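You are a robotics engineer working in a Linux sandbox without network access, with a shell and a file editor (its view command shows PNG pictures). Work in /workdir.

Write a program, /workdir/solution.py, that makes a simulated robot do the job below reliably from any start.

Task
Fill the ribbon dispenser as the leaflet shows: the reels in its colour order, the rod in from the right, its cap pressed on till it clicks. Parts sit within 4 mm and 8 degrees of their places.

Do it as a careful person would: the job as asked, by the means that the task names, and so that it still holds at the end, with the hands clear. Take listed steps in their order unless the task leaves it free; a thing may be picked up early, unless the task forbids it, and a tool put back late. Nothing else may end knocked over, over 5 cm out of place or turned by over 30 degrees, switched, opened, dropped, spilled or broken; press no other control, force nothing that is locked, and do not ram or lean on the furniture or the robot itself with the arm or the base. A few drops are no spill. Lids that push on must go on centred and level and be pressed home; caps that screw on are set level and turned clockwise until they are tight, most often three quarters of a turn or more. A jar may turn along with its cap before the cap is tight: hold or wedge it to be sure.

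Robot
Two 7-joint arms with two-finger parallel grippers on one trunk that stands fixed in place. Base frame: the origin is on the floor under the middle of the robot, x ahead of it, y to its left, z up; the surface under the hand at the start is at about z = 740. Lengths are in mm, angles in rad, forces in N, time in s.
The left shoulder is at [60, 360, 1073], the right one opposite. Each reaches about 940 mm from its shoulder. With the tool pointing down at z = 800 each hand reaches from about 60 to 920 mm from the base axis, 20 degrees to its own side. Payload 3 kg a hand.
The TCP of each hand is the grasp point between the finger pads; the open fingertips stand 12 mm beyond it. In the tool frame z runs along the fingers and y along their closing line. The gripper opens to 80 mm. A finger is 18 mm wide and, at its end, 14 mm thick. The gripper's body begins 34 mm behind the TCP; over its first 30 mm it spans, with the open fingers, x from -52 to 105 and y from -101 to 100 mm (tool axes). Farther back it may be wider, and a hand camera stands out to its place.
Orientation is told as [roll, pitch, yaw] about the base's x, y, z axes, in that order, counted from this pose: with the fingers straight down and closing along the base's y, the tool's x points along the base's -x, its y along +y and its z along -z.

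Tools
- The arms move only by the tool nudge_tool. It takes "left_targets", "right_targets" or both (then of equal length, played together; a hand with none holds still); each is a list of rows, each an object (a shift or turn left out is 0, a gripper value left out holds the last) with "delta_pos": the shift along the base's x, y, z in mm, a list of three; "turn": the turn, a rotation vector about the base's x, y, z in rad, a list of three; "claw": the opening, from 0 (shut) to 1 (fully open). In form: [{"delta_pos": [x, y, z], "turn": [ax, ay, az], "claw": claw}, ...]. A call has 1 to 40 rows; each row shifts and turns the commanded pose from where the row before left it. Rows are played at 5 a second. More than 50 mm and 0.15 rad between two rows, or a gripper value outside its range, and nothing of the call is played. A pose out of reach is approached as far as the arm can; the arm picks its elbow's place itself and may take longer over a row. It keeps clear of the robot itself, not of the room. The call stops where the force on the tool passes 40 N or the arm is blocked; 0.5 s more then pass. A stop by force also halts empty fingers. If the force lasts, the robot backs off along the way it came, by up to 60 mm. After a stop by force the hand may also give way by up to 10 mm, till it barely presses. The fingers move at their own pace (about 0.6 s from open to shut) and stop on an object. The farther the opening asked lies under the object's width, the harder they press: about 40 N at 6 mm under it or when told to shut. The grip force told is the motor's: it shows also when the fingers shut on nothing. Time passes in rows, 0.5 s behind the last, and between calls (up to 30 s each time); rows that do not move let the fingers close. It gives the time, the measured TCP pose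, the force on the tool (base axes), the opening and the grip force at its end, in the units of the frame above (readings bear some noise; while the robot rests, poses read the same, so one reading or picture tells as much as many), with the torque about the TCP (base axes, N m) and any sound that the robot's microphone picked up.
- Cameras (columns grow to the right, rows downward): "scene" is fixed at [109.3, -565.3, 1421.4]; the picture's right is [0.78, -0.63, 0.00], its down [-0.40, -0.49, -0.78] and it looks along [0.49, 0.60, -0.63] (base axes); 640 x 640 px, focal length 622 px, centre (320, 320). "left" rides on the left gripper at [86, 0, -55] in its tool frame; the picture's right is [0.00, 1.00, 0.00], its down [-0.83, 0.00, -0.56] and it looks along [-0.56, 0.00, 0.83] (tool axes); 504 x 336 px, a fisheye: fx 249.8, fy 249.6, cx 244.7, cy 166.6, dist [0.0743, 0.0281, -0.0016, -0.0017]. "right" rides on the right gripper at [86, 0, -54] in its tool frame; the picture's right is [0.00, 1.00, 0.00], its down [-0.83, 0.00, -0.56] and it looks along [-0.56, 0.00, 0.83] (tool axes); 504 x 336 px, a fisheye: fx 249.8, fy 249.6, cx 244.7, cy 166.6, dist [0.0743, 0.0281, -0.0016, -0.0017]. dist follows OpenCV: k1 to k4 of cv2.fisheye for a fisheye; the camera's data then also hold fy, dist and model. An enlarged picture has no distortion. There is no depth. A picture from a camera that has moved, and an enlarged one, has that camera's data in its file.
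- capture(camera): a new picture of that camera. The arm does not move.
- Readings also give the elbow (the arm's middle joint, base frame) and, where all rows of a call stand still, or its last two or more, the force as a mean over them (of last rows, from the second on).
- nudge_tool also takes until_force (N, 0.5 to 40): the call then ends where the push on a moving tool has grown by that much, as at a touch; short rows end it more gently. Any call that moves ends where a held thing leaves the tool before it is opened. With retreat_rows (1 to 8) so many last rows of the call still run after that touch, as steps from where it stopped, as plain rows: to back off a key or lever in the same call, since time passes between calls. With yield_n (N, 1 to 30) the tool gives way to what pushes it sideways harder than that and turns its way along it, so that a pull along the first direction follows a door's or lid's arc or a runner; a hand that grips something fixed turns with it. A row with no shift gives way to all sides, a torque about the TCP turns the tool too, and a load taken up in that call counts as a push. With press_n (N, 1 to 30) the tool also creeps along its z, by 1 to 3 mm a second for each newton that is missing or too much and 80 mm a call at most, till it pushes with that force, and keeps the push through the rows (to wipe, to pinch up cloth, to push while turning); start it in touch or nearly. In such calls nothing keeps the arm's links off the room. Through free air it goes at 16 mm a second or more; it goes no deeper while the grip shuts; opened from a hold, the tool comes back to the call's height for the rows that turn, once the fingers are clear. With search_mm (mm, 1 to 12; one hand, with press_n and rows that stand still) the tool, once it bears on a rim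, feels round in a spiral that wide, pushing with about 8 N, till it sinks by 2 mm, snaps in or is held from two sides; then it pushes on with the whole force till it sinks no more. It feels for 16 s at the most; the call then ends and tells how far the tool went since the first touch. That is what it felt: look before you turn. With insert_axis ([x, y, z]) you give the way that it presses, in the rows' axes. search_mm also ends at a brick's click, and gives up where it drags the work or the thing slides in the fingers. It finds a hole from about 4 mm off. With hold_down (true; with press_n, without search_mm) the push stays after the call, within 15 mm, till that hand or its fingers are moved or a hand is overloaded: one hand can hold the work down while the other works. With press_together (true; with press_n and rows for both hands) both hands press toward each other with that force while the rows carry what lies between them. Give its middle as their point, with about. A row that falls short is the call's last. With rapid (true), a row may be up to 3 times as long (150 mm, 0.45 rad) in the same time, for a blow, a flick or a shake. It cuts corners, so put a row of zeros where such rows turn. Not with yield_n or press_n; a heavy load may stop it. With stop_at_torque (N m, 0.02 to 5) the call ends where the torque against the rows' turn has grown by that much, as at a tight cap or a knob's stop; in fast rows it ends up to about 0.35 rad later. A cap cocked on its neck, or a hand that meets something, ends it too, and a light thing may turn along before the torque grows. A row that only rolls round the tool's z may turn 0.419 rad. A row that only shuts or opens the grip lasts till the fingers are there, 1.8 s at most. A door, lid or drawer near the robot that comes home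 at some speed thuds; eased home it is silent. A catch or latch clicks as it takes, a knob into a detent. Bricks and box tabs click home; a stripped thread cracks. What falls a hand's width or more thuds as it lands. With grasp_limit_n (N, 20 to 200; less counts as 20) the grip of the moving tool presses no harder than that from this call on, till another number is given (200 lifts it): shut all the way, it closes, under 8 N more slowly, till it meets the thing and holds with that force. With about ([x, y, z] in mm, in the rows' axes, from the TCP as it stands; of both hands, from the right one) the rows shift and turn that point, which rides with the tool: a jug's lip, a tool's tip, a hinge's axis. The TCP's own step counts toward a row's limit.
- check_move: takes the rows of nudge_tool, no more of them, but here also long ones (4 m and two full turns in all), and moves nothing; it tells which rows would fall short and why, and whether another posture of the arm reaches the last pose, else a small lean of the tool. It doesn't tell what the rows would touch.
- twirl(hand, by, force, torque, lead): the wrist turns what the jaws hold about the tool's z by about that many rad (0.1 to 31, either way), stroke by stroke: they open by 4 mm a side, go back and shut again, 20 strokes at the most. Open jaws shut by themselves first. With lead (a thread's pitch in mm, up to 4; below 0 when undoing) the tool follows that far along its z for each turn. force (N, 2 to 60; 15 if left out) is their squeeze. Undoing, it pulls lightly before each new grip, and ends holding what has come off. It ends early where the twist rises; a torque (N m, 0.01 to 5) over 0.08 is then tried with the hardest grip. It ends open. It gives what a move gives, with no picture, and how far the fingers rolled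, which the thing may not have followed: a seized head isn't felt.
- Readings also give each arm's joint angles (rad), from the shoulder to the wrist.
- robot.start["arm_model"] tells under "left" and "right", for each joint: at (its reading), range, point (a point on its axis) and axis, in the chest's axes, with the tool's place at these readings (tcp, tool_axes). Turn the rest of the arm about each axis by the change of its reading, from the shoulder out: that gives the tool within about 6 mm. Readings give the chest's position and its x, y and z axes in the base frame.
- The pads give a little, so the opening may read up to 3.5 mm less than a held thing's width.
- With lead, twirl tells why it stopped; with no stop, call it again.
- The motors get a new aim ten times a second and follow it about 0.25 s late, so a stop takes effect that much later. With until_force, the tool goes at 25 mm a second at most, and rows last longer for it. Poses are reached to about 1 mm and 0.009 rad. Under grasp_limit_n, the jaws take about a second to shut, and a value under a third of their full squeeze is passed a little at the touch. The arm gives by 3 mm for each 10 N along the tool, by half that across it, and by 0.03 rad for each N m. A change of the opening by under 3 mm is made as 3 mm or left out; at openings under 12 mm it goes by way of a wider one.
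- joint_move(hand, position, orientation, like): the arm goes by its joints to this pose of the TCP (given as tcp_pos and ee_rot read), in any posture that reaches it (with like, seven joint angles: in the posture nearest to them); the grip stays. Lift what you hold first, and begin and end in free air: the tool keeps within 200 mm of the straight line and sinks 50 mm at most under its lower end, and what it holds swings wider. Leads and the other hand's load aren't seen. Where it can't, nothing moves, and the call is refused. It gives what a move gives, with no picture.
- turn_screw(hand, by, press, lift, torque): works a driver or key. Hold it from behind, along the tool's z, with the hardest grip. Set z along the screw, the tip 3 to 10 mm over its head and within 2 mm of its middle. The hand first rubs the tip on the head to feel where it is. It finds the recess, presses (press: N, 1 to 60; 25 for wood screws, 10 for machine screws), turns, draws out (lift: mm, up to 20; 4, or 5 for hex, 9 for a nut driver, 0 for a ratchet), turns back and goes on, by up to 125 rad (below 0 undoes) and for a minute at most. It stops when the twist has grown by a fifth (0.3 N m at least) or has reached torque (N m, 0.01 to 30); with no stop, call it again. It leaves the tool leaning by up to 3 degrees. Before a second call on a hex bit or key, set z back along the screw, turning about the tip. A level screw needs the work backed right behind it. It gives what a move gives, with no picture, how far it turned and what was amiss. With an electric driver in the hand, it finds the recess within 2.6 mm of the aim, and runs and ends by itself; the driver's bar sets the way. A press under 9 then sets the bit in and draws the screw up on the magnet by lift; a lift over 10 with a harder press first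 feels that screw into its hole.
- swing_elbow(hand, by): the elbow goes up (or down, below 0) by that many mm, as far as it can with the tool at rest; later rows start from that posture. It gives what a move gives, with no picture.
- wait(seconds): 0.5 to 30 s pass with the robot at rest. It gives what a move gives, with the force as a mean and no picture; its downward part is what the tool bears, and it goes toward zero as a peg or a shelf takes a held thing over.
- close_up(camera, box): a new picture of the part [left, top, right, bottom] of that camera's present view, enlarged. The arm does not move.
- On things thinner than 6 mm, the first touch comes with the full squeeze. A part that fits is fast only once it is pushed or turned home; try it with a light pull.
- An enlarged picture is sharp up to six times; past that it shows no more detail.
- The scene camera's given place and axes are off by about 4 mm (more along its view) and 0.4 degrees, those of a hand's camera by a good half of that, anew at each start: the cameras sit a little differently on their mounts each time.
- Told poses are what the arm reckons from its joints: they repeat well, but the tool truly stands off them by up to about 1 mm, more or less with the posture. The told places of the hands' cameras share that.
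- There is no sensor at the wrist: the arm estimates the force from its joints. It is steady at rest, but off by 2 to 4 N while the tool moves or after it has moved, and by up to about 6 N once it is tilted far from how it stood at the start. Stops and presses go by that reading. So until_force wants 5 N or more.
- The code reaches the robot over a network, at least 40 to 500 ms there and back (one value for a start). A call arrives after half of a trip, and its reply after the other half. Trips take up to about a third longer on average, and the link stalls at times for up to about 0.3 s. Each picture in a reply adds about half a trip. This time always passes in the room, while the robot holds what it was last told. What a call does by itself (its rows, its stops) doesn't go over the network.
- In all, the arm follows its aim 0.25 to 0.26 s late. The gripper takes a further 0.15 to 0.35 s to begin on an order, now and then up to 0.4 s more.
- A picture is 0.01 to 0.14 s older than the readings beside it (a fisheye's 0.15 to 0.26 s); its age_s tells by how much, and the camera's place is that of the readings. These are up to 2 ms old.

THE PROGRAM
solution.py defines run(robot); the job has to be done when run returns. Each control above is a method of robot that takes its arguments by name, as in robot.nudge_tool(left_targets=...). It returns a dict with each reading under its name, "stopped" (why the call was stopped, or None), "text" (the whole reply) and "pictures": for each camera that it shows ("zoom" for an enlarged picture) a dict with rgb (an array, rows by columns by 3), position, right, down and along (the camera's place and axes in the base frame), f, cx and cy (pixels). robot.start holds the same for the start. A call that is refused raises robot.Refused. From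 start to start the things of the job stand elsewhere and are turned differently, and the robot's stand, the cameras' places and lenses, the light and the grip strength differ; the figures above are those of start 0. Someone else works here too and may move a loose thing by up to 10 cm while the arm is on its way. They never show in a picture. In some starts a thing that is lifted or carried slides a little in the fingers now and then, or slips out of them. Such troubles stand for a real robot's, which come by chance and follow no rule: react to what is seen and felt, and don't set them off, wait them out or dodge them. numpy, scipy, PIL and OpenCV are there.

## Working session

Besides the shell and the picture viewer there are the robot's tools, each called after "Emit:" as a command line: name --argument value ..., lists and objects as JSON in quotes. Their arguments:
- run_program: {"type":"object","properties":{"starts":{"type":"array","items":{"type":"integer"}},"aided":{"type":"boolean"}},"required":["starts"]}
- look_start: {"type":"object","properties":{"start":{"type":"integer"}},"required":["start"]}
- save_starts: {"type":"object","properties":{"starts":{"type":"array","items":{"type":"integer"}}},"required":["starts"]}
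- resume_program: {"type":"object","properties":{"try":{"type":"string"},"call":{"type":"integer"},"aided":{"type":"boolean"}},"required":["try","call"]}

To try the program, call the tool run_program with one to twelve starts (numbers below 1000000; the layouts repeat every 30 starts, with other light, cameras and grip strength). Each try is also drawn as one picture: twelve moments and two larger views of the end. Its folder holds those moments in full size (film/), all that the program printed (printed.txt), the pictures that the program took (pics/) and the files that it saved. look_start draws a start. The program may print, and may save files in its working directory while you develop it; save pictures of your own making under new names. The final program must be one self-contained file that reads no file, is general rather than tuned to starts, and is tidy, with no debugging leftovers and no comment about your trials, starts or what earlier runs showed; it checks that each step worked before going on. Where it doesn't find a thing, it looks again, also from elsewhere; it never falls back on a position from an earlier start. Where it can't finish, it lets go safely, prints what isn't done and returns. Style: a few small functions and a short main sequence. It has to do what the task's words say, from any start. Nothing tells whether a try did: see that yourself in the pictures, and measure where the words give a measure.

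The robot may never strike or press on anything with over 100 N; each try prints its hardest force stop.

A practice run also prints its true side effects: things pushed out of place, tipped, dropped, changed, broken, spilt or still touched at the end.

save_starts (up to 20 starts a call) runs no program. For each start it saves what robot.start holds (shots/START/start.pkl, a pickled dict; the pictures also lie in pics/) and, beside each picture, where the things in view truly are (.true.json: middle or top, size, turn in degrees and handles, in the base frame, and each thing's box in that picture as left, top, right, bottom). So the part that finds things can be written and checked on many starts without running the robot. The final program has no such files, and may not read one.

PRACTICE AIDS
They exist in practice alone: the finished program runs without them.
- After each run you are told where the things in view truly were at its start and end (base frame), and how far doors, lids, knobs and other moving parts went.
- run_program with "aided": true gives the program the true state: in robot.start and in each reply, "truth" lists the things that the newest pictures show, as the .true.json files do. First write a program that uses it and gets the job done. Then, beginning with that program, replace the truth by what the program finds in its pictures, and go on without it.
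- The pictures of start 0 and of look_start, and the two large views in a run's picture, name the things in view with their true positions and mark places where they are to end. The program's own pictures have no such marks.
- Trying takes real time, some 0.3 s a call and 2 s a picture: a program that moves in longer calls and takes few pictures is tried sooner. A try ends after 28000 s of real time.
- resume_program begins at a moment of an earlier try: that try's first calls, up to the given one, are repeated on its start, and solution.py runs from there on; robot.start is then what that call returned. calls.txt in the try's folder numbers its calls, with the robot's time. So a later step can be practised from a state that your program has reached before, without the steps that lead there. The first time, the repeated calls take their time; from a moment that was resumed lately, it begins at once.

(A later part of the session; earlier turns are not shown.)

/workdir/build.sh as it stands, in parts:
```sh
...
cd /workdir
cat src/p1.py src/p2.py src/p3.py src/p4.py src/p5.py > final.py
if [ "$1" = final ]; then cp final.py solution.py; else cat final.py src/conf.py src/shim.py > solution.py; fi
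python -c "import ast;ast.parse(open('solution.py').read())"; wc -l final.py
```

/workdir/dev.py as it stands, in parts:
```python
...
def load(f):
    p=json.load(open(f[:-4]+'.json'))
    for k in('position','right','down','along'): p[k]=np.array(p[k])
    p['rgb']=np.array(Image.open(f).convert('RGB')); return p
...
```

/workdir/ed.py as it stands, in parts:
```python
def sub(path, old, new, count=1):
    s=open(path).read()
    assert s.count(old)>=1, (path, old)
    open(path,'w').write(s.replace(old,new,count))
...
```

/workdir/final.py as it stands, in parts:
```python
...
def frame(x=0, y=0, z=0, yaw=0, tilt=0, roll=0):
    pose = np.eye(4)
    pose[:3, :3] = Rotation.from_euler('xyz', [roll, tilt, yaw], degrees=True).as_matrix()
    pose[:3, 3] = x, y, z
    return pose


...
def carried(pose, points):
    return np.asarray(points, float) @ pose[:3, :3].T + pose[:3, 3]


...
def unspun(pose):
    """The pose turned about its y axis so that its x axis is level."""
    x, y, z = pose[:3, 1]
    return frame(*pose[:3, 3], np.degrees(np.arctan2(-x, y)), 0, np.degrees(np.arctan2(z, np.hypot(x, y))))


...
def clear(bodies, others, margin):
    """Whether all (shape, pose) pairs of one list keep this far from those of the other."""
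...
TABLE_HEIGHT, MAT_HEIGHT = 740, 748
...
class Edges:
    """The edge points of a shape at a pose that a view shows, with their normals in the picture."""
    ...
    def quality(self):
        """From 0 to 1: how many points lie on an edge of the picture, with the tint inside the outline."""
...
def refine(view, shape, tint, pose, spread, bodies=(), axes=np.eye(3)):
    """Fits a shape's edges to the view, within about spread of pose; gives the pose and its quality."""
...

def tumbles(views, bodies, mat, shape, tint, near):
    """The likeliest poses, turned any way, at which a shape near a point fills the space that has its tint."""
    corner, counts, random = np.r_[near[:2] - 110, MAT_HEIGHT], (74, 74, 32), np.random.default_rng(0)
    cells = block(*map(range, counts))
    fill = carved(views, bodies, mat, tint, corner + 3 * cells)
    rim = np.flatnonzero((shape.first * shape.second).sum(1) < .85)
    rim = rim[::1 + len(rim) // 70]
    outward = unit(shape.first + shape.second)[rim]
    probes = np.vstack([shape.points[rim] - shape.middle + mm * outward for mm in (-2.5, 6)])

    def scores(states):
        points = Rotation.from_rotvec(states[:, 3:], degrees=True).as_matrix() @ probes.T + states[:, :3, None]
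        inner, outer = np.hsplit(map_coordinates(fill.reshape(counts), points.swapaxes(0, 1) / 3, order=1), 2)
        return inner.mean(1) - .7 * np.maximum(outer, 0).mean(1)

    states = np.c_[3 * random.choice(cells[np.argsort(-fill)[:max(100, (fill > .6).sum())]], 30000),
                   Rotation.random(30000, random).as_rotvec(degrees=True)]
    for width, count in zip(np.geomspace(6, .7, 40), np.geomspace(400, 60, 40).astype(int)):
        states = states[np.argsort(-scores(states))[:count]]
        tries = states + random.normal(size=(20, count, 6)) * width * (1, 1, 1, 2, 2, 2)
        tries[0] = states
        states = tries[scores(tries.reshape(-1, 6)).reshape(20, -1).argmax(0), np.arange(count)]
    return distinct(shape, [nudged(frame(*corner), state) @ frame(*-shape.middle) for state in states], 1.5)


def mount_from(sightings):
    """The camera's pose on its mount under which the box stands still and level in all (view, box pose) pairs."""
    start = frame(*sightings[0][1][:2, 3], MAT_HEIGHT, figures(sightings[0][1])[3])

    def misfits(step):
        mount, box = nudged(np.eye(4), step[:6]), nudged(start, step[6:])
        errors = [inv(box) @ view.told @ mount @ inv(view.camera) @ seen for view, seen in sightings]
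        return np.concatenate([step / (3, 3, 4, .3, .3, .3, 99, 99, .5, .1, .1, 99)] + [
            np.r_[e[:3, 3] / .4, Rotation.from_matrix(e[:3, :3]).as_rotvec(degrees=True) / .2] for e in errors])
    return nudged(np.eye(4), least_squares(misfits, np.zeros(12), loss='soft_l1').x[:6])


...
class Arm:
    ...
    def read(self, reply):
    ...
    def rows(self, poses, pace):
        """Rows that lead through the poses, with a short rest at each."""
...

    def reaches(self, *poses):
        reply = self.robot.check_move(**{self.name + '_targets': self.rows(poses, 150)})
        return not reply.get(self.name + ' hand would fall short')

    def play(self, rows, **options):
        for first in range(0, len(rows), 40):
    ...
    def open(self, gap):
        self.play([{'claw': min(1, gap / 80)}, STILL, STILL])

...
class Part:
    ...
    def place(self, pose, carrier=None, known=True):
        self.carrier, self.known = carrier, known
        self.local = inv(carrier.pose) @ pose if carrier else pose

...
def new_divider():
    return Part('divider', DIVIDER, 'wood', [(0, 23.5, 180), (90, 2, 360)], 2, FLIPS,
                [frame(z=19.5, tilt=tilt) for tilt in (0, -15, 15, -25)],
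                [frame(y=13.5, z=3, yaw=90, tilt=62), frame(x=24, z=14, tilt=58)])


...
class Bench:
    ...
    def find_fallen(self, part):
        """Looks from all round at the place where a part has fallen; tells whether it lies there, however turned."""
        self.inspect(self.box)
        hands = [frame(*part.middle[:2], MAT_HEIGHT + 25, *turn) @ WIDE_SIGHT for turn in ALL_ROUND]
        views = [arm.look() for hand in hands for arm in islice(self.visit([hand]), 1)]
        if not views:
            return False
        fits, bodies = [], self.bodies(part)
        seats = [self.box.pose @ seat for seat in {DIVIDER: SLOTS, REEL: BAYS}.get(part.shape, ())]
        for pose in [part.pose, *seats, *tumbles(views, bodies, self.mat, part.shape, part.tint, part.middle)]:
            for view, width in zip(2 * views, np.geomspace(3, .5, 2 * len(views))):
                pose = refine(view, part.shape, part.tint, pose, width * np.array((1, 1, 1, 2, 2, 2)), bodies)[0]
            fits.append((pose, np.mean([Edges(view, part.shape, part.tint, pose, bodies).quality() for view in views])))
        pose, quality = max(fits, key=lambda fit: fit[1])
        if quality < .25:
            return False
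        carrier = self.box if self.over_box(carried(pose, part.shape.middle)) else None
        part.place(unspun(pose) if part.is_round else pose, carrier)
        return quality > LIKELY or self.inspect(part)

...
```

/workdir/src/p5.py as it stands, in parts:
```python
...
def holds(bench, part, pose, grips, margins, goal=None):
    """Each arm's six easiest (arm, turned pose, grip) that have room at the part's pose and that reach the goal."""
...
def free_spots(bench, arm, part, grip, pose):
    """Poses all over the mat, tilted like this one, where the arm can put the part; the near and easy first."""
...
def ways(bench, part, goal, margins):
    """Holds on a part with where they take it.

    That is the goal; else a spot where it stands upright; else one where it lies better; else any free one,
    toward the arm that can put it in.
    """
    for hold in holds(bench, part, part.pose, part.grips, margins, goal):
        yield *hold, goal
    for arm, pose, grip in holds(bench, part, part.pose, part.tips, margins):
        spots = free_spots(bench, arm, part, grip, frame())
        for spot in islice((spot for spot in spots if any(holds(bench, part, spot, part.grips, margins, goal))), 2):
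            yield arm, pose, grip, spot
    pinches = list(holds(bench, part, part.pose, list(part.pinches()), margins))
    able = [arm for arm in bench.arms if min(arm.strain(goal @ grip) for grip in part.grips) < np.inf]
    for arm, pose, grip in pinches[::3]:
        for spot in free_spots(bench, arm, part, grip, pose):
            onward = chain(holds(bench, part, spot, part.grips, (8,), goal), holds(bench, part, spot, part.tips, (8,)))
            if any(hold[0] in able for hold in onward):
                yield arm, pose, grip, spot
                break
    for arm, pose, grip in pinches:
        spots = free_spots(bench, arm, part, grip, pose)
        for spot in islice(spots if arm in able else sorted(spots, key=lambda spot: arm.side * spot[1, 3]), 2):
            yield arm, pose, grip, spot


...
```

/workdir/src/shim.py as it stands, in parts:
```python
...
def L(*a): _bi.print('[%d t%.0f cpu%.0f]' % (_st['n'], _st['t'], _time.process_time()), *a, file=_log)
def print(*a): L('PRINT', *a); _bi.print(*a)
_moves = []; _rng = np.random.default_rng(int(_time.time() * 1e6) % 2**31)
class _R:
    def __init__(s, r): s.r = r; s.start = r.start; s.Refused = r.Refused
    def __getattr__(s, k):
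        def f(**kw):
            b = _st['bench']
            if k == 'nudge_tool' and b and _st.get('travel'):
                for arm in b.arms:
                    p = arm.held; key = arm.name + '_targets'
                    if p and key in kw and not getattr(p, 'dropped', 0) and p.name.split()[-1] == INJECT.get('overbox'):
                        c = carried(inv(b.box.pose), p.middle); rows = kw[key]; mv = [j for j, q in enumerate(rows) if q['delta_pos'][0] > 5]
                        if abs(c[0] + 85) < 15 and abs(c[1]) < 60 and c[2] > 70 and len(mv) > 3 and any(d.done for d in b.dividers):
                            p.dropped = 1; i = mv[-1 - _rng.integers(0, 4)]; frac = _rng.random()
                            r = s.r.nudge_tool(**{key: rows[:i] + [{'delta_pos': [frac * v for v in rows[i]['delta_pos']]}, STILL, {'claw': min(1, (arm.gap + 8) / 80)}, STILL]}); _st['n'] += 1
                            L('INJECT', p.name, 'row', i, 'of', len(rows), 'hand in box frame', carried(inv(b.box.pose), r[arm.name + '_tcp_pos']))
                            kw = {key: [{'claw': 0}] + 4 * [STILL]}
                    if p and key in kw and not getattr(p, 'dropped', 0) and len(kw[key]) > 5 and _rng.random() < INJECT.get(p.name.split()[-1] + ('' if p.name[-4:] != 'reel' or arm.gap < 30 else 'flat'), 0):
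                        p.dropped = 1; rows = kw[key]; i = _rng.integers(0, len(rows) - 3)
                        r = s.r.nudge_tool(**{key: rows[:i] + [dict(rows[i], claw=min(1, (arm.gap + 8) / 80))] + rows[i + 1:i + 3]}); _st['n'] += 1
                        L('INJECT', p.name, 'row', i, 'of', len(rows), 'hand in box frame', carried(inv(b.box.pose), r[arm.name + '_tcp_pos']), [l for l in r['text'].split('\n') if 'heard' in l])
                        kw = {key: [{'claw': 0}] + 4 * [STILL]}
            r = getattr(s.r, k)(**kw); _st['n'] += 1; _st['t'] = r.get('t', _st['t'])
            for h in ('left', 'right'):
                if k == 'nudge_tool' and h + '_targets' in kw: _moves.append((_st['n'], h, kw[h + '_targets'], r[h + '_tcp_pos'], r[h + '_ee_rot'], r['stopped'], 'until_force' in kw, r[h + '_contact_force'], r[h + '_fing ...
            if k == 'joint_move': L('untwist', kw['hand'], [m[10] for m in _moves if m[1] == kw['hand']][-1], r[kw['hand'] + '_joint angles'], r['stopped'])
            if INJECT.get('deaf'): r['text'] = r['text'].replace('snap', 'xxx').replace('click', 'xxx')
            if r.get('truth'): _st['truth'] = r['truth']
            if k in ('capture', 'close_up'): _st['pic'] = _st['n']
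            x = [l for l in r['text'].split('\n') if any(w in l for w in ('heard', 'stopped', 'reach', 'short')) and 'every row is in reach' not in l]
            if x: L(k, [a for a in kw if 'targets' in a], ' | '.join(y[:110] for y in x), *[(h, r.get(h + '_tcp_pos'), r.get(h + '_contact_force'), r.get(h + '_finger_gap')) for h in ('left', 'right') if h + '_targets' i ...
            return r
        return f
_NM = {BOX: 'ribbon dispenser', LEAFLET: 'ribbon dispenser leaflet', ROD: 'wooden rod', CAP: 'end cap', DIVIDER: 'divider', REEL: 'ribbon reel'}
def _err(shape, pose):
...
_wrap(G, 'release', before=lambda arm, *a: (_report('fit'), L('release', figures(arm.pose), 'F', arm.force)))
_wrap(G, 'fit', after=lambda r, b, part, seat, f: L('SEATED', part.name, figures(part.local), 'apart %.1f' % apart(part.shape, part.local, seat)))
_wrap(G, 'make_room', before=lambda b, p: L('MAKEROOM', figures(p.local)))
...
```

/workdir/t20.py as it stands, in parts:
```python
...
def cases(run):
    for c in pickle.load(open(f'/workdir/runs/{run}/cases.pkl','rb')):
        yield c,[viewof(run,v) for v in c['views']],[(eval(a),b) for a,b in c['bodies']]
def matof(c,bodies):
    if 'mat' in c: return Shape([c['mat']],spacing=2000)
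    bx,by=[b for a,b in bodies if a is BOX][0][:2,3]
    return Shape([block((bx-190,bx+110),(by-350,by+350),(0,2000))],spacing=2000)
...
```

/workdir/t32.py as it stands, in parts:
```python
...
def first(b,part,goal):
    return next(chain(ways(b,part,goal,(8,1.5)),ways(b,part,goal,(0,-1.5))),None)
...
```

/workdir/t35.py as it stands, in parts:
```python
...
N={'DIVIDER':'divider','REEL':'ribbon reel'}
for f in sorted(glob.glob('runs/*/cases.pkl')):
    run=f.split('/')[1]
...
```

```bash
cd /workdir && cat > e50.py <<'E'
from ed import sub
sub('src/p3.py','''    def reaches(self, *poses):
        reply = self.robot.check_move(**{self.name + '_targets': self.rows(poses, 150)})
''','''    def reaches(self, *poses):
        """Whether the arm can go over the first pose at its present height, and on through all of them."""
        over = frame(z=max(0, self.pose[2, 3] - poses[0][2, 3])) @ poses[0]
        reply = self.robot.check_move(**{self.name + '_targets': self.rows([over, *poses], 150)})
''')
sub('src/p2.py',"np.r_[near[:2] - 110, MAT_HEIGHT], (74, 74, 32)","np.r_[near[:2] - 135, MAT_HEIGHT], (91, 91, 32)")
sub('src/p4.py','''            fits.append((pose, np.mean([Edges(view, part.shape, part.tint, pose, bodies).quality() for view in views])))
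''','''            quality = np.mean([Edges(view, part.shape, part.tint, pose, bodies).quality() for view in views])
            fits.append((pose, quality * clear([(part.shape, pose)], bodies, -4)))
''')
sub('src/p4.py',"[frame(y=13.5, z=3, yaw=90, tilt=62), frame(x=24, z=14, tilt=58)])","[frame(y=13.5, z=3, yaw=90, tilt=62), frame(x=24, z=14, tilt=58), frame(x=20, z=-17, tilt=148)])")
sub('src/p5.py','''        spots = free_spots(bench, arm, part, grip, frame())
        for spot in islice((spot for spot in spots if any(holds(bench, part, spot, part.grips, margins, goal))), 2):
''','''        if grip[2, 2] < 0:  # Gripped by its foot, it can only be turned onto its side at first.
            spots = free_spots(bench, arm, part, grip, frame(tilt=-90))
        else:
            spots = (spot for spot in free_spots(bench, arm, part, grip, frame())
                     if any(holds(bench, part, spot, part.grips, margins, goal)))
        for spot in islice(spots, 2):
''')
sub('src/shim.py',"def print(*a): L('PRINT', *a); _bi.print(*a)","""def print(*a):
    L('PRINT', *a); _bi.print(*a); _st['mis'] = _st.get('mis', 0) + 1
    if QUICK and _st['mis'] > 5: raise KeyboardInterrupt""")
sub('src/shim.py',"after=lambda r, b, part, seat, f: L('SEATED'","after=lambda r, b, part, seat, f: _st.update(mis=0) or L('SEATED'")
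E
python3 e50.py && ./build.sh && awk 'length>120' final.py
cat > t36.py <<'E'
"""fallen cases offline: old grid/no collision test against the new, by the truth"""
import sys,time,re,inspect
from t20 import *
src=open('v/solution_047.py').read(); old=dict(globals()); exec(src[src.index('def tumbles'):src.index('def mount_from')],old)
N={'DIVIDER':'divider','REEL':'ribbon reel','CAP':'end cap','ROD':'wooden rod'}
todo=[]
for f in sorted(glob.glob('runs/*/cases.pkl'),reverse=True):
    run=f.split('/')[1]; last=None
    for k,c in enumerate(pickle.load(open(f,'rb'))):
        if not c['truth'] or 'mat' not in c or (last is not None and norm(c['near']-last)<15): continue
        last=c['near']; todo.append((run,k))
print(len(todo),flush=True)
for run,k in todo[int(sys.argv[1]):70:2]:
    try: c,views,bodies=list(cases(run))[k]
    except Exception as e: continue
    shape=eval(c['shape']); tint=c['tint']; mat=matof(c,bodies); out=[]
    T=[np.array(x['centre']) for x in c['truth'] if x['name']==N[c['shape']]]
    T=[t for t in T if all(a is not shape or norm(carried(b,a.middle)-t)>6 for a,b in bodies)]
    for fn in old['tumbles'],tumbles:
        fits=[]
        for pose in fn(views,bodies,mat,shape,tint,c['near']):
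            for view, width in zip(2 * views, np.geomspace(3, .5, 2 * len(views))):
                pose = refine(view, shape, tint, pose, width * np.array((1, 1, 1, 2, 2, 2)), bodies)[0]
            fits.append((np.mean([Edges(view, shape, tint, pose, bodies).quality() for view in views]),clear([(shape,pose)],bodies,-4),min([norm(carried(pose,shape.middle)-t) for t in T]+[999])))
        q,ok,d=max(fits,key=lambda f:f[0]*(f[1] or fn is not tumbles)); out.append('q%.2f %s d%3.0f'%(q,'ok' if ok else 'XX',d))
    print(run,k,tint,c['shape'],'far %.0f'%min([norm((t-c['near'])[:2]) for t in T]+[999]),*out,sep=' | ',flush=True)
E
(OMP_NUM_THREADS=1 timeout 2400 python3 t36.py 0 > v/t36_0.txt 2>&1 &) ; OMP_NUM_THREADS=1 timeout 2400 python3 t36.py 1 > v/t36_1.txt 2>&1; sleep 20; cat v/t36_?.txt | wc -l
```

```text
1292 final.py
Still running in the background as job /tmp/bash_jobs.1000/acfe49f87309 (pid 14224).
```

```bash
cd /workdir && sleep 240; cat v/t36_?.txt | sed 's/start//; s/ | /|/g' | sort -r
```

```text
155
155
048_9|1|wood|DIVIDER|far 1|q0.74 ok d  1|q0.74 ok d  1
048_9|0|wood|DIVIDER|far 45|q0.58 ok d  2|q0.58 ok d  2
048_6|4|wood|DIVIDER|far 2|q0.77 ok d  1|q0.77 ok d  1
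048_6|3|wood|DIVIDER|far 6|q0.52 ok d  1|q0.52 ok d  1
048_6|2|wood|DIVIDER|far 2|q0.46 ok d  1|q0.53 ok d  1
048_6|1|wood|DIVIDER|far 2|q0.49 ok d  1|q0.50 ok d  1
048_6|0|wood|DIVIDER|far 1|q0.61 ok d  1|q0.61 ok d  1
048_3|3|wood|DIVIDER|far 1|q0.79 ok d  2|q0.78 ok d  2
048_3|2|wood|DIVIDER|far 20|q0.77 ok d  2|q0.77 ok d  2
048_3|1|wood|DIVIDER|far 1|q0.76 ok d  2|q0.76 ok d  2
048_3|0|wood|DIVIDER|far 3|q0.65 ok d  2|q0.64 ok d  2
048_27|3|wood|DIVIDER|far 1|q0.69 ok d  1|q0.69 ok d  1
048_27|2|wood|DIVIDER|far 96|q0.81 ok d  2|q0.81 ok d  2
048_27|1|wood|DIVIDER|far 1|q0.55 ok d  1|q0.55 ok d  1
048_27|0|wood|DIVIDER|far 9|q0.51 ok d  0|q0.51 ok d  0
048_21|3|wood|DIVIDER|far 11|q0.46 ok d  4|q0.41 ok d  4
048_21|2|wood|DIVIDER|far 97|q0.52 ok d  1|q0.53 ok d  1
048_21|1|wood|DIVIDER|far 1|q0.50 ok d  1|q0.50 ok d  1
048_21|0|wood|DIVIDER|far 11|q0.58 ok d  1|q0.56 ok d  1
048_18|0|wood|DIVIDER|far 91|q0.69 ok d  2|q0.70 ok d  2
048_12|3|wood|DIVIDER|far 145|q0.30 ok d148|q0.35 ok d151
048_12|2|wood|DIVIDER|far 94|q0.36 ok d146|q0.44 ok d  4
048_12|1|wood|DIVIDER|far 3|q0.62 ok d  2|q0.62 ok d  2
048_12|0|wood|DIVIDER|far 28|q0.48 ok d  2|q0.47 ok d  2
048_0|0|wood|DIVIDER|far 20|q0.70 ok d  1|q0.70 ok d  1
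046_8|0|yellow|REEL|far 62|q0.65 ok d  2|q0.65 ok d  2
046_2|1|yellow|REEL|far 61|q0.53 ok d  2|q0.53 ok d  2
046_2|0|yellow|REEL|far 91|q0.77 ok d  2|q0.77 ok d  2
042_332|0|wood|DIVIDER|far 13|q0.65 ok d  2|q0.65 ok d  2
042_322|0|pink|REEL|far 72|q0.76 ok d  2|q0.77 ok d  2
041_347|1|black|CAP|far 18|q0.46 ok d  2|q0.46 ok d  2
041_347|0|red|REEL|far 97|q0.61 ok d  2|q0.61 ok d  2
041_344|0|black|CAP|far 28|q0.22 ok d  6|q0.44 ok d  1
041_341|0|black|CAP|far 24|q0.46 ok d  3|q0.46 ok d  2
041_338|0|black|CAP|far 13|q0.43 ok d  2|q0.43 ok d  2
041_335|1|black|CAP|far 8|q0.32 ok d  3|q0.30 ok d  2
041_335|0|red|REEL|far 44|q0.54 ok d  2|q0.54 ok d  2
041_332|1|black|CAP|far 55|q0.36 ok d  2|q0.55 ok d  3
041_332|0|black|CAP|far 8|q0.25 ok d  5|q0.40 ok d  3
041_322|1|yellow|REEL|far 1|q0.61 ok d  1|q0.61 ok d  1
041_322|0|wood|DIVIDER|far 49|q0.59 ok d  1|q0.59 ok d  1
041_304|0|black|CAP|far 2|q0.56 ok d  4|q0.39 ok d  2
039_265|6|black|CAP|far 50|q0.54 ok d  3|q0.54 ok d  3
039_265|5|wood|ROD|far 5|q0.66 ok d  2|q0.63 ok d  2
039_265|3|green|REEL|far 16|q0.57 ok d  1|q0.57 ok d  1
039_265|2|green|REEL|far 15|q0.58 ok d  1|q0.58 ok d  1
039_265|1|yellow|REEL|far 27|q0.53 ok d  1|q0.53 ok d  1
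039_265|0|wood|DIVIDER|far 56|q0.70 ok d  2|q0.70 ok d  2
039_262|0|yellow|REEL|far 66|q0.67 ok d  1|q0.67 ok d  1
039_259|0|red|REEL|far 62|q0.78 ok d  1|q0.78 ok d  1
039_256|1|wood|ROD|far 16|q0.63 ok d  1|q0.62 ok d  2
039_256|0|pink|REEL|far 72|q0.66 ok d  1|q0.66 ok d  1
039_251|0|green|REEL|far 10|q0.59 ok d  1|q0.59 ok d  1
039_248|0|wood|DIVIDER|far 6|q0.54 ok d  1|q0.48 ok d  2
039_243|0|blue|REEL|far 78|q0.80 ok d  1|q0.81 ok d  1
039_240|2|black|CAP|far 19|q0.28 ok d 65|q0.29 ok d 64
039_240|1|black|CAP|far 95|q0.66 ok d  4|q0.66 ok d  4
039_240|0|wood|ROD|far 27|q0.64 ok d  1|q0.64 ok d  1
039_228|3|wood|DIVIDER|far 1|q0.64 ok d  1|q0.64 ok d  1
039_228|2|wood|DIVIDER|far 13|q0.64 ok d  1|q0.64 ok d  1
039_228|1|wood|DIVIDER|far 14|q0.68 ok d  2|q0.68 ok d  2
039_228|0|wood|DIVIDER|far 28|q0.72 ok d  2|q0.72 ok d  2
039_213|1|blue|REEL|far 18|q0.65 ok d  1|q0.65 ok d  1
039_213|0|yellow|REEL|far 15|q0.77 ok d  1|q0.77 ok d  1
032_171|0|wood|DIVIDER|far 42|q0.81 ok d  1|q0.81 ok d  1
032_149|0|red|REEL|far 3|q0.65 ok d  1|q0.65 ok d  1
032_141|0|yellow|REEL|far 11|q0.64 ok d  2|q0.64 ok d  2
032_139|0|black|CAP|far 55|q0.35 ok d  1|q0.34 ok d  3
```

```bash
cd /workdir && cat > e51.py <<'E'
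from ed import sub
sub('src/p4.py','''            quality = np.mean([Edges(view, part.shape, part.tint, pose, bodies).quality() for view in views])
            fits.append((pose, quality * clear([(part.shape, pose)], bodies, -4)))
''','''            fits.append((pose, np.mean([Edges(view, part.shape, part.tint, pose, bodies).quality() for view in views])))
''')
sub('src/p4.py',"part.place(unspun(pose) if part.is_round else pose, carrier)","part.place(unspun(pose) if part.is_round else pose, carrier, known=quality > .38)")
sub('src/shim.py'," and len(mv) > 3 and any(d.done for d in b.dividers):"," and len(mv) > 3:")
E
python3 e51.py && ./build.sh && awk 'length>120' final.py; pgrep -f t36.py
```

```text
1291 final.py
```

Emit:
run_program --starts '[0,1,4,7,10,13,18,22,25,28]' --aided true

```text
start 0: the program ran to its end; ended at 1058 s after 531 calls; force stops 0; side effects: none; picture: runs/049_start0/film.png
truly, at the start (base frame, mm): divider middle [535.0, 255.0, 771.0], turned -90.0 degrees; divider middle [535.0, 213.0, 771.0], turned -90.0 degrees; divider middle [535.0, 171.0, 771.0], turned -90.0 degrees; divider middle [535.0, 129.0, 771.0], turned -90.0 degrees; ribbon reel middle [741.0, -283.0, 758.0], turned 152.0 degrees; ribbon reel middle [745.0, 142.0, 758.0], turned 136.0 degrees; ribbon reel middle [635.0, 235.0, 758.0], turned -90.0 degrees; ribbon reel middle [713.0, -182.0, 758.0], turned -3.0 degrees; ribbon reel middle [742.0, 267.0, 758.0], turned -56.0 degrees; wooden rod middle [535.0, -223.0, 764.0], turned -85.0 degrees; end cap middle [615.0, -134.0, 757.0], turned 65.0 degrees; ribbon dispenser middle [660.0, -25.0, 775.0], turned -90.0 degrees; ribbon dispenser board middle [620.0, -25.0, 752.0], turned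 -90.0 degrees; ribbon dispenser leaflet middle [935.0, 20.0, 873.0], turned -89.0 degrees
truly, at the end (base frame, mm): divider middle [660.0, -66.0, 777.0], turned 91.0 degrees; divider middle [660.0, -39.0, 777.0], turned 90.0 degrees; divider middle [660.0, -11.0, 777.0], turned -90.0 degrees; divider middle [660.0, 17.0, 777.0], turned 90.0 degrees; ribbon reel middle [741.0, -283.0, 758.0], turned 152.0 degrees; ribbon reel middle [745.0, 142.0, 758.0], turned 136.0 degrees; ribbon reel middle [635.0, 235.0, 758.0], turned -90.0 degrees; ribbon reel middle [713.0, -182.0, 758.0], turned -3.0 degrees; ribbon reel middle [742.0, 267.0, 758.0], turned -56.0 degrees; wooden rod middle [535.0, -223.0, 764.0], turned -84.0 degrees; end cap middle [615.0, -134.0, 757.0], turned 65.0 degrees; ribbon dispenser middle [660.0, -25.0, 775.0], turned -90.0 degrees; ribbon dispenser board middle [620.0, -25.0, 752.0], turned -90.0 degrees; ribbon dispenser leaflet middle [935.0, 20.0, 873.0], turned -89.0 degrees
Mishap: the divider slipped from the fingers
Mishap: the divider slipped from the fingers
Mishap: the divider slipped from the fingers
Mishap: the divider slipped from the fingers

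start 1: the program ran to its end; ended at 786 s after 337 calls; force stops 0; side effects: none; picture: runs/049_start1/film.png
truly, at the start (base frame, mm): divider middle [485.0, 355.0, 771.0], turned -90.0 degrees; divider middle [485.0, 313.0, 771.0], turned -90.0 degrees; divider middle [485.0, 271.0, 771.0], turned -90.0 degrees; divider middle [485.0, 229.0, 771.0], turned -90.0 degrees; ribbon reel middle [646.0, -183.0, 758.0], turned 111.0 degrees; ribbon reel middle [681.0, 266.0, 758.0], turned -109.0 degrees; ribbon reel middle [549.0, 420.0, 758.0], turned 140.0 degrees; ribbon reel middle [642.0, -84.0, 758.0], turned 57.0 degrees; ribbon reel middle [682.0, 358.0, 758.0], turned -151.0 degrees; wooden rod middle [485.0, -123.0, 764.0], turned -87.0 degrees; end cap middle [466.0, 96.0, 757.0], turned -112.0 degrees; ribbon dispenser middle [610.0, 75.0, 775.0], turned -90.0 degrees; ribbon dispenser board middle [570.0, 75.0, 752.0], turned -90.0 degrees; ribbon dispenser leaflet middle [890.0, 29.0, 873.0], turned -95.0 degrees
truly, at the end (base frame, mm): divider middle [485.0, 355.0, 771.0], turned -90.0 degrees; divider middle [485.0, 313.0, 771.0], turned -90.0 degrees; divider middle [599.0, 57.0, 768.0], turned 180.0 degrees; divider middle [600.0, 199.0, 771.0], turned -90.0 degrees; ribbon reel middle [646.0, -183.0, 758.0], turned 111.0 degrees; ribbon reel middle [681.0, 266.0, 758.0], turned -109.0 degrees; ribbon reel middle [549.0, 420.0, 758.0], turned 140.0 degrees; ribbon reel middle [642.0, -84.0, 758.0], turned 57.0 degrees; ribbon reel middle [682.0, 358.0, 758.0], turned -151.0 degrees; wooden rod middle [485.0, -123.0, 764.0], turned -86.0 degrees; end cap middle [466.0, 96.0, 757.0], turned -112.0 degrees; ribbon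 dispenser middle [610.0, 76.0, 775.0], turned -90.0 degrees; ribbon dispenser board middle [570.0, 75.0, 752.0], turned -90.0 degrees; ribbon dispenser leaflet middle [890.0, 29.0, 873.0], turned -95.0 degrees
Mishap: the divider slipped from the fingers
Mishap: the divider slipped from the fingers
Mishap: there is no way to take the divider
Mishap: there is no way to take the divider
Mishap: there is no way to take the divider
Mishap: there is no way to take the divider
Mishap: there is no way to take the divider

start 4: the program ran to its end; ended at 525 s after 266 calls; force stops 0; side effects: none; picture: runs/049_start4/film.png
truly, at the start (base frame, mm): divider middle [435.0, 305.0, 771.0], turned -90.0 degrees; divider middle [435.0, 263.0, 771.0], turned -90.0 degrees; divider middle [435.0, 221.0, 771.0], turned -90.0 degrees; divider middle [435.0, 179.0, 771.0], turned -90.0 degrees; ribbon reel middle [635.0, -245.0, 758.0], turned -90.0 degrees; ribbon reel middle [625.0, 195.0, 758.0], turned -90.0 degrees; ribbon reel middle [535.0, 285.0, 758.0], turned -90.0 degrees; ribbon reel middle [605.0, -102.0, 758.0], turned 38.0 degrees; ribbon reel middle [625.0, 295.0, 758.0], turned -90.0 degrees; wooden rod middle [435.0, -173.0, 764.0], turned -86.0 degrees; end cap middle [389.0, -23.0, 757.0], turned -177.0 degrees; ribbon dispenser middle [560.0, 25.0, 775.0], turned -90.0 degrees; ribbon dispenser board middle [520.0, 25.0, 752.0], turned -90.0 degrees; ribbon dispenser leaflet middle [810.0, -39.0, 873.0], turned -85.0 degrees
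truly, at the end (base frame, mm): divider middle [435.0, 305.0, 771.0], turned -90.0 degrees; divider middle [435.0, 263.0, 771.0], turned -90.0 degrees; divider middle [435.0, 221.0, 771.0], turned -90.0 degrees; divider middle [559.0, 41.0, 756.0], turned 176.0 degrees; ribbon reel middle [635.0, -245.0, 758.0], turned -90.0 degrees; ribbon reel middle [625.0, 195.0, 758.0], turned -90.0 degrees; ribbon reel middle [535.0, 285.0, 758.0], turned -90.0 degrees; ribbon reel middle [605.0, -102.0, 758.0], turned 38.0 degrees; ribbon reel middle [625.0, 295.0, 758.0], turned -90.0 degrees; wooden rod middle [435.0, -173.0, 764.0], turned -86.0 degrees; end cap middle [389.0, -23.0, 757.0], turned -177.0 degrees; ribbon dispenser middle [560.0, 25.0, 775.0], turned -90.0 degrees; ribbon dispenser board middle [520.0, 25.0, 752.0], turned -90.0 degrees; ribbon dispenser leaflet middle [810.0, -39.0, 873.0], turned -85.0 degrees
Mishap: the divider slipped from the fingers
Mishap: there is no way to take the divider
Mishap: there is no way to take the divider
Mishap: there is no way to take the divider
Mishap: there is no way to take the divider
Mishap: there is no way to take the divider

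start 7: the program ran to its end; ended at 1152 s after 525 calls; force stops 0; side effects: none; picture: runs/049_start7/film.png
truly, at the start (base frame, mm): divider middle [535.0, 155.0, 771.0], turned -90.0 degrees; divider middle [535.0, 113.0, 771.0], turned -90.0 degrees; divider middle [535.0, 71.0, 771.0], turned -90.0 degrees; divider middle [535.0, 29.0, 771.0], turned -90.0 degrees; ribbon reel middle [735.0, -395.0, 758.0], turned -90.0 degrees; ribbon reel middle [692.0, 34.0, 758.0], turned 25.0 degrees; ribbon reel middle [607.0, 233.0, 756.0], turned -168.0 degrees; ribbon reel middle [709.0, -263.0, 758.0], turned 37.0 degrees; ribbon reel middle [723.0, 215.0, 758.0], turned -105.0 degrees; wooden rod middle [535.0, -323.0, 764.0], turned -86.0 degrees; end cap middle [550.0, -64.0, 757.0], turned -153.0 degrees; ribbon dispenser middle [660.0, -125.0, 775.0], turned -90.0 degrees; ribbon dispenser board middle [620.0, -125.0, 752.0], turned -90.0 degrees
truly, at the end (base frame, mm): divider middle [660.0, -165.0, 777.0], turned -90.0 degrees; divider middle [661.0, -137.0, 777.0], turned 90.0 degrees; divider middle [660.0, -110.0, 777.0], turned 90.0 degrees; divider middle [660.0, -83.0, 777.0], turned -90.0 degrees; ribbon reel middle [735.0, -395.0, 758.0], turned -90.0 degrees; ribbon reel middle [692.0, 34.0, 758.0], turned 25.0 degrees; ribbon reel middle [607.0, 233.0, 756.0], turned -168.0 degrees; ribbon reel middle [709.0, -263.0, 758.0], turned 37.0 degrees; ribbon reel middle [723.0, 215.0, 758.0], turned -105.0 degrees; wooden rod middle [535.0, -323.0, 764.0], turned -85.0 degrees; end cap middle [550.0, -64.0, 757.0], turned -153.0 degrees; ribbon dispenser middle [660.0, -124.0, 775.0], turned -90.0 degrees; ribbon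 dispenser board middle [620.0, -125.0, 752.0], turned -90.0 degrees; ribbon dispenser leaflet middle [949.0, -112.0, 873.0], turned -80.0 degrees
Mishap: the divider slipped from the fingers
Mishap: the divider slipped from the fingers
Mishap: the divider slipped from the fingers
Mishap: the divider slipped from the fingers

start 10: the program ran to its end; ended at 1459 s after 685 calls; force stops 0; side effects: none; picture: runs/049_start10/film.png
truly, at the start (base frame, mm): divider middle [435.0, 355.0, 771.0], turned -90.0 degrees; divider middle [435.0, 313.0, 771.0], turned -90.0 degrees; divider middle [435.0, 271.0, 771.0], turned -90.0 degrees; divider middle [435.0, 229.0, 771.0], turned -90.0 degrees; ribbon reel middle [595.0, -182.0, 758.0], turned 47.0 degrees; ribbon reel middle [619.0, 224.0, 758.0], turned -69.0 degrees; ribbon reel middle [486.0, 405.0, 758.0], turned 88.0 degrees; ribbon reel middle [647.0, 13.0, 758.0], turned -172.0 degrees; ribbon reel middle [607.0, 422.0, 758.0], turned 92.0 degrees; wooden rod middle [435.0, -123.0, 764.0], turned -87.0 degrees; end cap middle [374.0, 168.0, 757.0], turned 60.0 degrees; ribbon dispenser middle [560.0, 75.0, 775.0], turned -90.0 degrees; ribbon dispenser board middle [520.0, 75.0, 752.0], turned -90.0 degrees
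truly, at the end (base frame, mm): divider middle [435.0, 355.0, 771.0], turned -90.0 degrees; divider middle [557.0, 53.0, 756.0], turned 171.0 degrees; divider middle [460.0, 79.0, 771.0], turned -90.0 degrees; divider middle [504.0, 179.0, 771.0], turned -91.0 degrees; ribbon reel middle [595.0, -182.0, 758.0], turned 47.0 degrees; ribbon reel middle [619.0, 224.0, 758.0], turned -69.0 degrees; ribbon reel middle [486.0, 405.0, 758.0], turned 88.0 degrees; ribbon reel middle [647.0, 13.0, 758.0], turned -172.0 degrees; ribbon reel middle [607.0, 422.0, 758.0], turned 92.0 degrees; wooden rod middle [435.0, -123.0, 764.0], turned -86.0 degrees; end cap middle [374.0, 168.0, 757.0], turned 60.0 degrees; ribbon dispenser middle [560.0, 75.0, 775.0], turned -90.0 degrees; ribbon dispenser board middle [520.0, 75.0, 752.0], turned -90.0 degrees; ribbon dispenser leaflet middle [847.0, 64.0, 873.0], turned -88.0 degrees
Mishap: the divider slipped from the fingers
Mishap: the divider does not come to its place
Mishap: the divider slipped from the fingers
Mishap: the divider slipped from the fingers
Mishap: the divider slipped from the fingers
Mishap: the fingers missed the divider
Mishap: there is no way to take the divider
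Mishap: there is no way to take the divider
Mishap: there is no way to take the divider
Mishap: there is no way to take the divider

start 13: the program ran to its end; ended at 1246 s after 589 calls; force stops 0; side effects: none; picture: runs/049_start13/film.png
truly, at the start (base frame, mm): divider middle [535.0, 305.0, 771.0], turned -90.0 degrees; divider middle [535.0, 263.0, 771.0], turned -90.0 degrees; divider middle [535.0, 221.0, 771.0], turned -90.0 degrees; divider middle [535.0, 179.0, 771.0], turned -90.0 degrees; ribbon reel middle [735.0, -245.0, 758.0], turned -90.0 degrees; ribbon reel middle [756.0, 191.0, 758.0], turned 171.0 degrees; ribbon reel middle [635.0, 285.0, 758.0], turned -90.0 degrees; ribbon reel middle [740.0, -165.0, 758.0], turned 81.0 degrees; ribbon reel middle [739.0, 354.0, 758.0], turned -56.0 degrees; wooden rod middle [535.0, -173.0, 764.0], turned -86.0 degrees; end cap middle [479.0, 60.0, 757.0], turned 27.0 degrees; ribbon dispenser board middle [620.0, 25.0, 752.0], turned -90.0 degrees; ribbon dispenser middle [660.0, 25.0, 775.0], turned -90.0 degrees
truly, at the end (base frame, mm): divider middle [660.0, -16.0, 777.0], turned -90.0 degrees; divider middle [660.0, 12.0, 777.0], turned 90.0 degrees; divider middle [660.0, 40.0, 777.0], turned -90.0 degrees; divider middle [660.0, 67.0, 777.0], turned -90.0 degrees; ribbon reel middle [735.0, -245.0, 758.0], turned -90.0 degrees; ribbon reel middle [756.0, 191.0, 758.0], turned 171.0 degrees; ribbon reel middle [635.0, 285.0, 758.0], turned -90.0 degrees; ribbon reel middle [740.0, -165.0, 758.0], turned 81.0 degrees; ribbon reel middle [739.0, 354.0, 758.0], turned -56.0 degrees; wooden rod middle [535.0, -173.0, 764.0], turned -84.0 degrees; end cap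 middle [479.0, 60.0, 757.0], turned 27.0 degrees; ribbon dispenser middle [660.0, 26.0, 775.0], turned -90.0 degrees; ribbon dispenser board middle [620.0, 25.0, 752.0], turned -90.0 degrees; ribbon dispenser leaflet middle [903.0, 37.0, 873.0], turned -90.0 degrees
Mishap: the divider slipped from the fingers
Mishap: the divider slipped from the fingers
Mishap: the divider slipped from the fingers
Mishap: the divider slipped from the fingers

start 18: the program ran to its end; ended at 821 s after 493 calls; force stops 1, the hardest at 40 N; side effects: ribbons divider3 is still touched; picture: runs/049_start18/film.png
truly, at the start (base frame, mm): divider middle [385.0, 255.0, 771.0], turned -90.0 degrees; divider middle [385.0, 213.0, 771.0], turned -90.0 degrees; divider middle [385.0, 171.0, 771.0], turned -90.0 degrees; divider middle [385.0, 129.0, 771.0], turned -90.0 degrees; ribbon reel middle [572.0, -277.0, 758.0], turned -84.0 degrees; ribbon reel middle [579.0, 128.0, 758.0], turned 101.0 degrees; ribbon reel middle [485.0, 235.0, 758.0], turned -90.0 degrees; ribbon reel middle [537.0, -156.0, 758.0], turned -39.0 degrees; ribbon reel middle [600.0, 322.0, 758.0], turned -28.0 degrees; wooden rod middle [385.0, -223.0, 764.0], turned -86.0 degrees; end cap middle [397.0, 92.0, 757.0], turned 119.0 degrees; ribbon dispenser middle [510.0, -25.0, 775.0], turned -90.0 degrees; ribbon dispenser board middle [470.0, -25.0, 752.0], turned -90.0 degrees; ribbon dispenser leaflet middle [746.0, -13.0, 873.0], turned -92.0 degrees
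truly, at the end (base frame, mm): divider middle [385.0, 255.0, 771.0], turned -90.0 degrees; divider middle [385.0, 213.0, 771.0], turned -90.0 degrees; divider middle [385.0, 171.0, 771.0], turned -90.0 degrees; divider middle [481.0, 83.0, 793.0], turned -91.0 degrees; ribbon reel middle [572.0, -277.0, 758.0], turned -84.0 degrees; ribbon reel middle [579.0, 128.0, 758.0], turned 101.0 degrees; ribbon reel middle [485.0, 235.0, 758.0], turned -90.0 degrees; ribbon reel middle [537.0, -156.0, 758.0], turned -40.0 degrees; ribbon reel middle [600.0, 322.0, 758.0], turned -28.0 degrees; wooden rod middle [385.0, -223.0, 764.0], turned -87.0 degrees; end cap middle [397.0, 92.0, 757.0], turned 119.0 degrees; ribbon dispenser middle [482.0, 42.0, 775.0], turned -92.0 degrees; ribbon dispenser board middle [470.0, -25.0, 752.0], turned -90.0 degrees; ribbon dispenser leaflet middle [746.0, -13.0, 873.0], turned -92.0 degrees
Mishap: the divider slipped from the fingers
Mishap: the divider does not come to its place
Mishap: the divider does not come to its place
Mishap: the divider does not go in
While putting down: the left hand fell short
Mishap: the divider does not go in

start 22: the program ran to its end; ended at 656 s after 325 calls; force stops 1, the hardest at 40 N; side effects: none; picture: runs/049_start22/film.png
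truly, at the start (base frame, mm): divider middle [585.0, 305.0, 771.0], turned -90.0 degrees; divider middle [585.0, 263.0, 771.0], turned -90.0 degrees; divider middle [585.0, 221.0, 771.0], turned -90.0 degrees; divider middle [585.0, 179.0, 771.0], turned -90.0 degrees; ribbon reel middle [753.0, -243.0, 758.0], turned 24.0 degrees; ribbon reel middle [751.0, 189.0, 758.0], turned 167.0 degrees; ribbon reel middle [630.0, 371.0, 758.0], turned 20.0 degrees; ribbon reel middle [770.0, -153.0, 758.0], turned -57.0 degrees; ribbon reel middle [775.0, 295.0, 758.0], turned -90.0 degrees; wooden rod middle [585.0, -173.0, 764.0], turned -87.0 degrees; end cap middle [522.0, 38.0, 757.0], turned 129.0 degrees; ribbon dispenser middle [710.0, 25.0, 775.0], turned -90.0 degrees; ribbon dispenser board middle [670.0, 25.0, 752.0], turned -90.0 degrees
truly, at the end (base frame, mm): divider middle [585.0, 305.0, 771.0], turned -90.0 degrees; divider middle [585.0, 263.0, 771.0], turned -90.0 degrees; divider middle [585.0, 221.0, 771.0], turned -90.0 degrees; divider middle [573.0, 131.0, 750.0], turned -109.0 degrees; ribbon reel middle [753.0, -243.0, 758.0], turned 24.0 degrees; ribbon reel middle [751.0, 189.0, 758.0], turned 167.0 degrees; ribbon reel middle [630.0, 371.0, 758.0], turned 20.0 degrees; ribbon reel middle [770.0, -153.0, 758.0], turned -57.0 degrees; ribbon reel middle [775.0, 295.0, 758.0], turned -90.0 degrees; wooden rod middle [585.0, -173.0, 764.0], turned -87.0 degrees; end cap middle [522.0, 38.0, 757.0], turned 129.0 degrees; ribbon dispenser board middle [670.0, 25.0, 752.0], turned -90.0 degrees; ribbon dispenser middle [710.0, 26.0, 775.0], turned -90.0 degrees; ribbon dispenser leaflet middle [972.0, 125.0, 873.0], turned -88.0 degrees
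Mishap: the divider slipped from the fingers
Mishap: the fingers missed the divider
Mishap: the fingers missed the divider
Mishap: the divider slipped from the fingers
Mishap: the fingers missed the divider
Mishap: the divider slipped from the fingers

start 25: the program ran to its end; ended at 590 s after 286 calls; force stops 0; side effects: none; picture: runs/049_start25/film.png
truly, at the start (base frame, mm): divider middle [585.0, 305.0, 771.0], turned -90.0 degrees; divider middle [585.0, 263.0, 771.0], turned -90.0 degrees; divider middle [585.0, 221.0, 771.0], turned -90.0 degrees; divider middle [585.0, 179.0, 771.0], turned -90.0 degrees; ribbon reel middle [815.0, -240.0, 758.0], turned 3.0 degrees; ribbon reel middle [775.0, 195.0, 758.0], turned -90.0 degrees; ribbon reel middle [700.0, 329.0, 758.0], turned -91.0 degrees; ribbon reel middle [810.0, -62.0, 758.0], turned -83.0 degrees; ribbon reel middle [822.0, 380.0, 756.0], turned -168.0 degrees; wooden rod middle [585.0, -173.0, 764.0], turned -85.0 degrees; end cap middle [543.0, 67.0, 757.0], turned 33.0 degrees; ribbon dispenser board middle [670.0, 25.0, 752.0], turned -90.0 degrees; ribbon dispenser middle [710.0, 25.0, 775.0], turned -90.0 degrees
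truly, at the end (base frame, mm): divider middle [585.0, 305.0, 771.0], turned -90.0 degrees; divider middle [585.0, 263.0, 771.0], turned -90.0 degrees; divider middle [585.0, 221.0, 771.0], turned -90.0 degrees; divider middle [708.0, 34.0, 756.0], turned -178.0 degrees; ribbon reel middle [815.0, -240.0, 758.0], turned 3.0 degrees; ribbon reel middle [775.0, 195.0, 758.0], turned -90.0 degrees; ribbon reel middle [700.0, 329.0, 758.0], turned -91.0 degrees; ribbon reel middle [810.0, -62.0, 758.0], turned -83.0 degrees; ribbon reel middle [822.0, 380.0, 756.0], turned -168.0 degrees; wooden rod middle [585.0, -173.0, 764.0], turned -84.0 degrees; end cap middle [543.0, 67.0, 757.0], turned 33.0 degrees; ribbon dispenser middle [710.0, 25.0, 775.0], turned -90.0 degrees; ribbon dispenser board middle [670.0, 25.0, 752.0], turned -90.0 degrees; ribbon dispenser leaflet middle [955.0, 31.0, 873.0], turned -89.0 degrees
Mishap: the divider slipped from the fingers
Mishap: the fingers missed the divider
Mishap: there is no way to take the divider
Mishap: there is no way to take the divider
Mishap: there is no way to take the divider
Mishap: there is no way to take the divider

start 28: the program ran to its end; ended at 791 s after 403 calls; force stops 0; side effects: none; picture: runs/049_start28/film.png
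truly, at the start (base frame, mm): divider middle [385.0, 155.0, 771.0], turned -90.0 degrees; divider middle [385.0, 113.0, 771.0], turned -90.0 degrees; divider middle [385.0, 71.0, 771.0], turned -90.0 degrees; divider middle [385.0, 29.0, 771.0], turned -90.0 degrees; ribbon reel middle [546.0, -394.0, 758.0], turned 139.0 degrees; ribbon reel middle [556.0, 23.0, 758.0], turned 140.0 degrees; ribbon reel middle [492.0, 200.0, 758.0], turned 136.0 degrees; ribbon reel middle [585.0, -295.0, 758.0], turned -90.0 degrees; ribbon reel middle [616.0, 168.0, 758.0], turned 28.0 degrees; wooden rod middle [385.0, -323.0, 764.0], turned -86.0 degrees; end cap middle [385.0, -35.0, 757.0], turned -76.0 degrees; ribbon dispenser middle [510.0, -125.0, 775.0], turned -90.0 degrees; ribbon dispenser board middle [470.0, -125.0, 752.0], turned -90.0 degrees; ribbon dispenser leaflet middle [772.0, -118.0, 873.0], turned -81.0 degrees
truly, at the end (base frame, mm): divider middle [385.0, 155.0, 771.0], turned -90.0 degrees; divider middle [385.0, 113.0, 771.0], turned -90.0 degrees; divider middle [520.0, -126.0, 756.0], turned 176.0 degrees; divider middle [422.0, -81.0, 771.0], turned -96.0 degrees; ribbon reel middle [546.0, -394.0, 758.0], turned 139.0 degrees; ribbon reel middle [556.0, 23.0, 758.0], turned 140.0 degrees; ribbon reel middle [492.0, 200.0, 758.0], turned 136.0 degrees; ribbon reel middle [585.0, -295.0, 758.0], turned -90.0 degrees; ribbon reel middle [616.0, 168.0, 758.0], turned 28.0 degrees; wooden rod middle [385.0, -323.0, 764.0], turned -84.0 degrees; end cap middle [385.0, -35.0, 757.0], turned -76.0 degrees; ribbon dispenser middle [522.0, -121.0, 775.0], turned -96.0 degrees; ribbon dispenser board middle [470.0, -125.0, 752.0], turned -90.0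 degrees; ribbon dispenser leaflet middle [772.0, -118.0, 873.0], turned -81.0 degrees
Mishap: the divider slipped from the fingers
Mishap: the divider slipped from the fingers
Mishap: the fingers missed the divider
Mishap: there is no way to take the divider
Mishap: there is no way to take the divider
Mishap: there is no way to take the divider
Mishap: there is no way to take the divider
```

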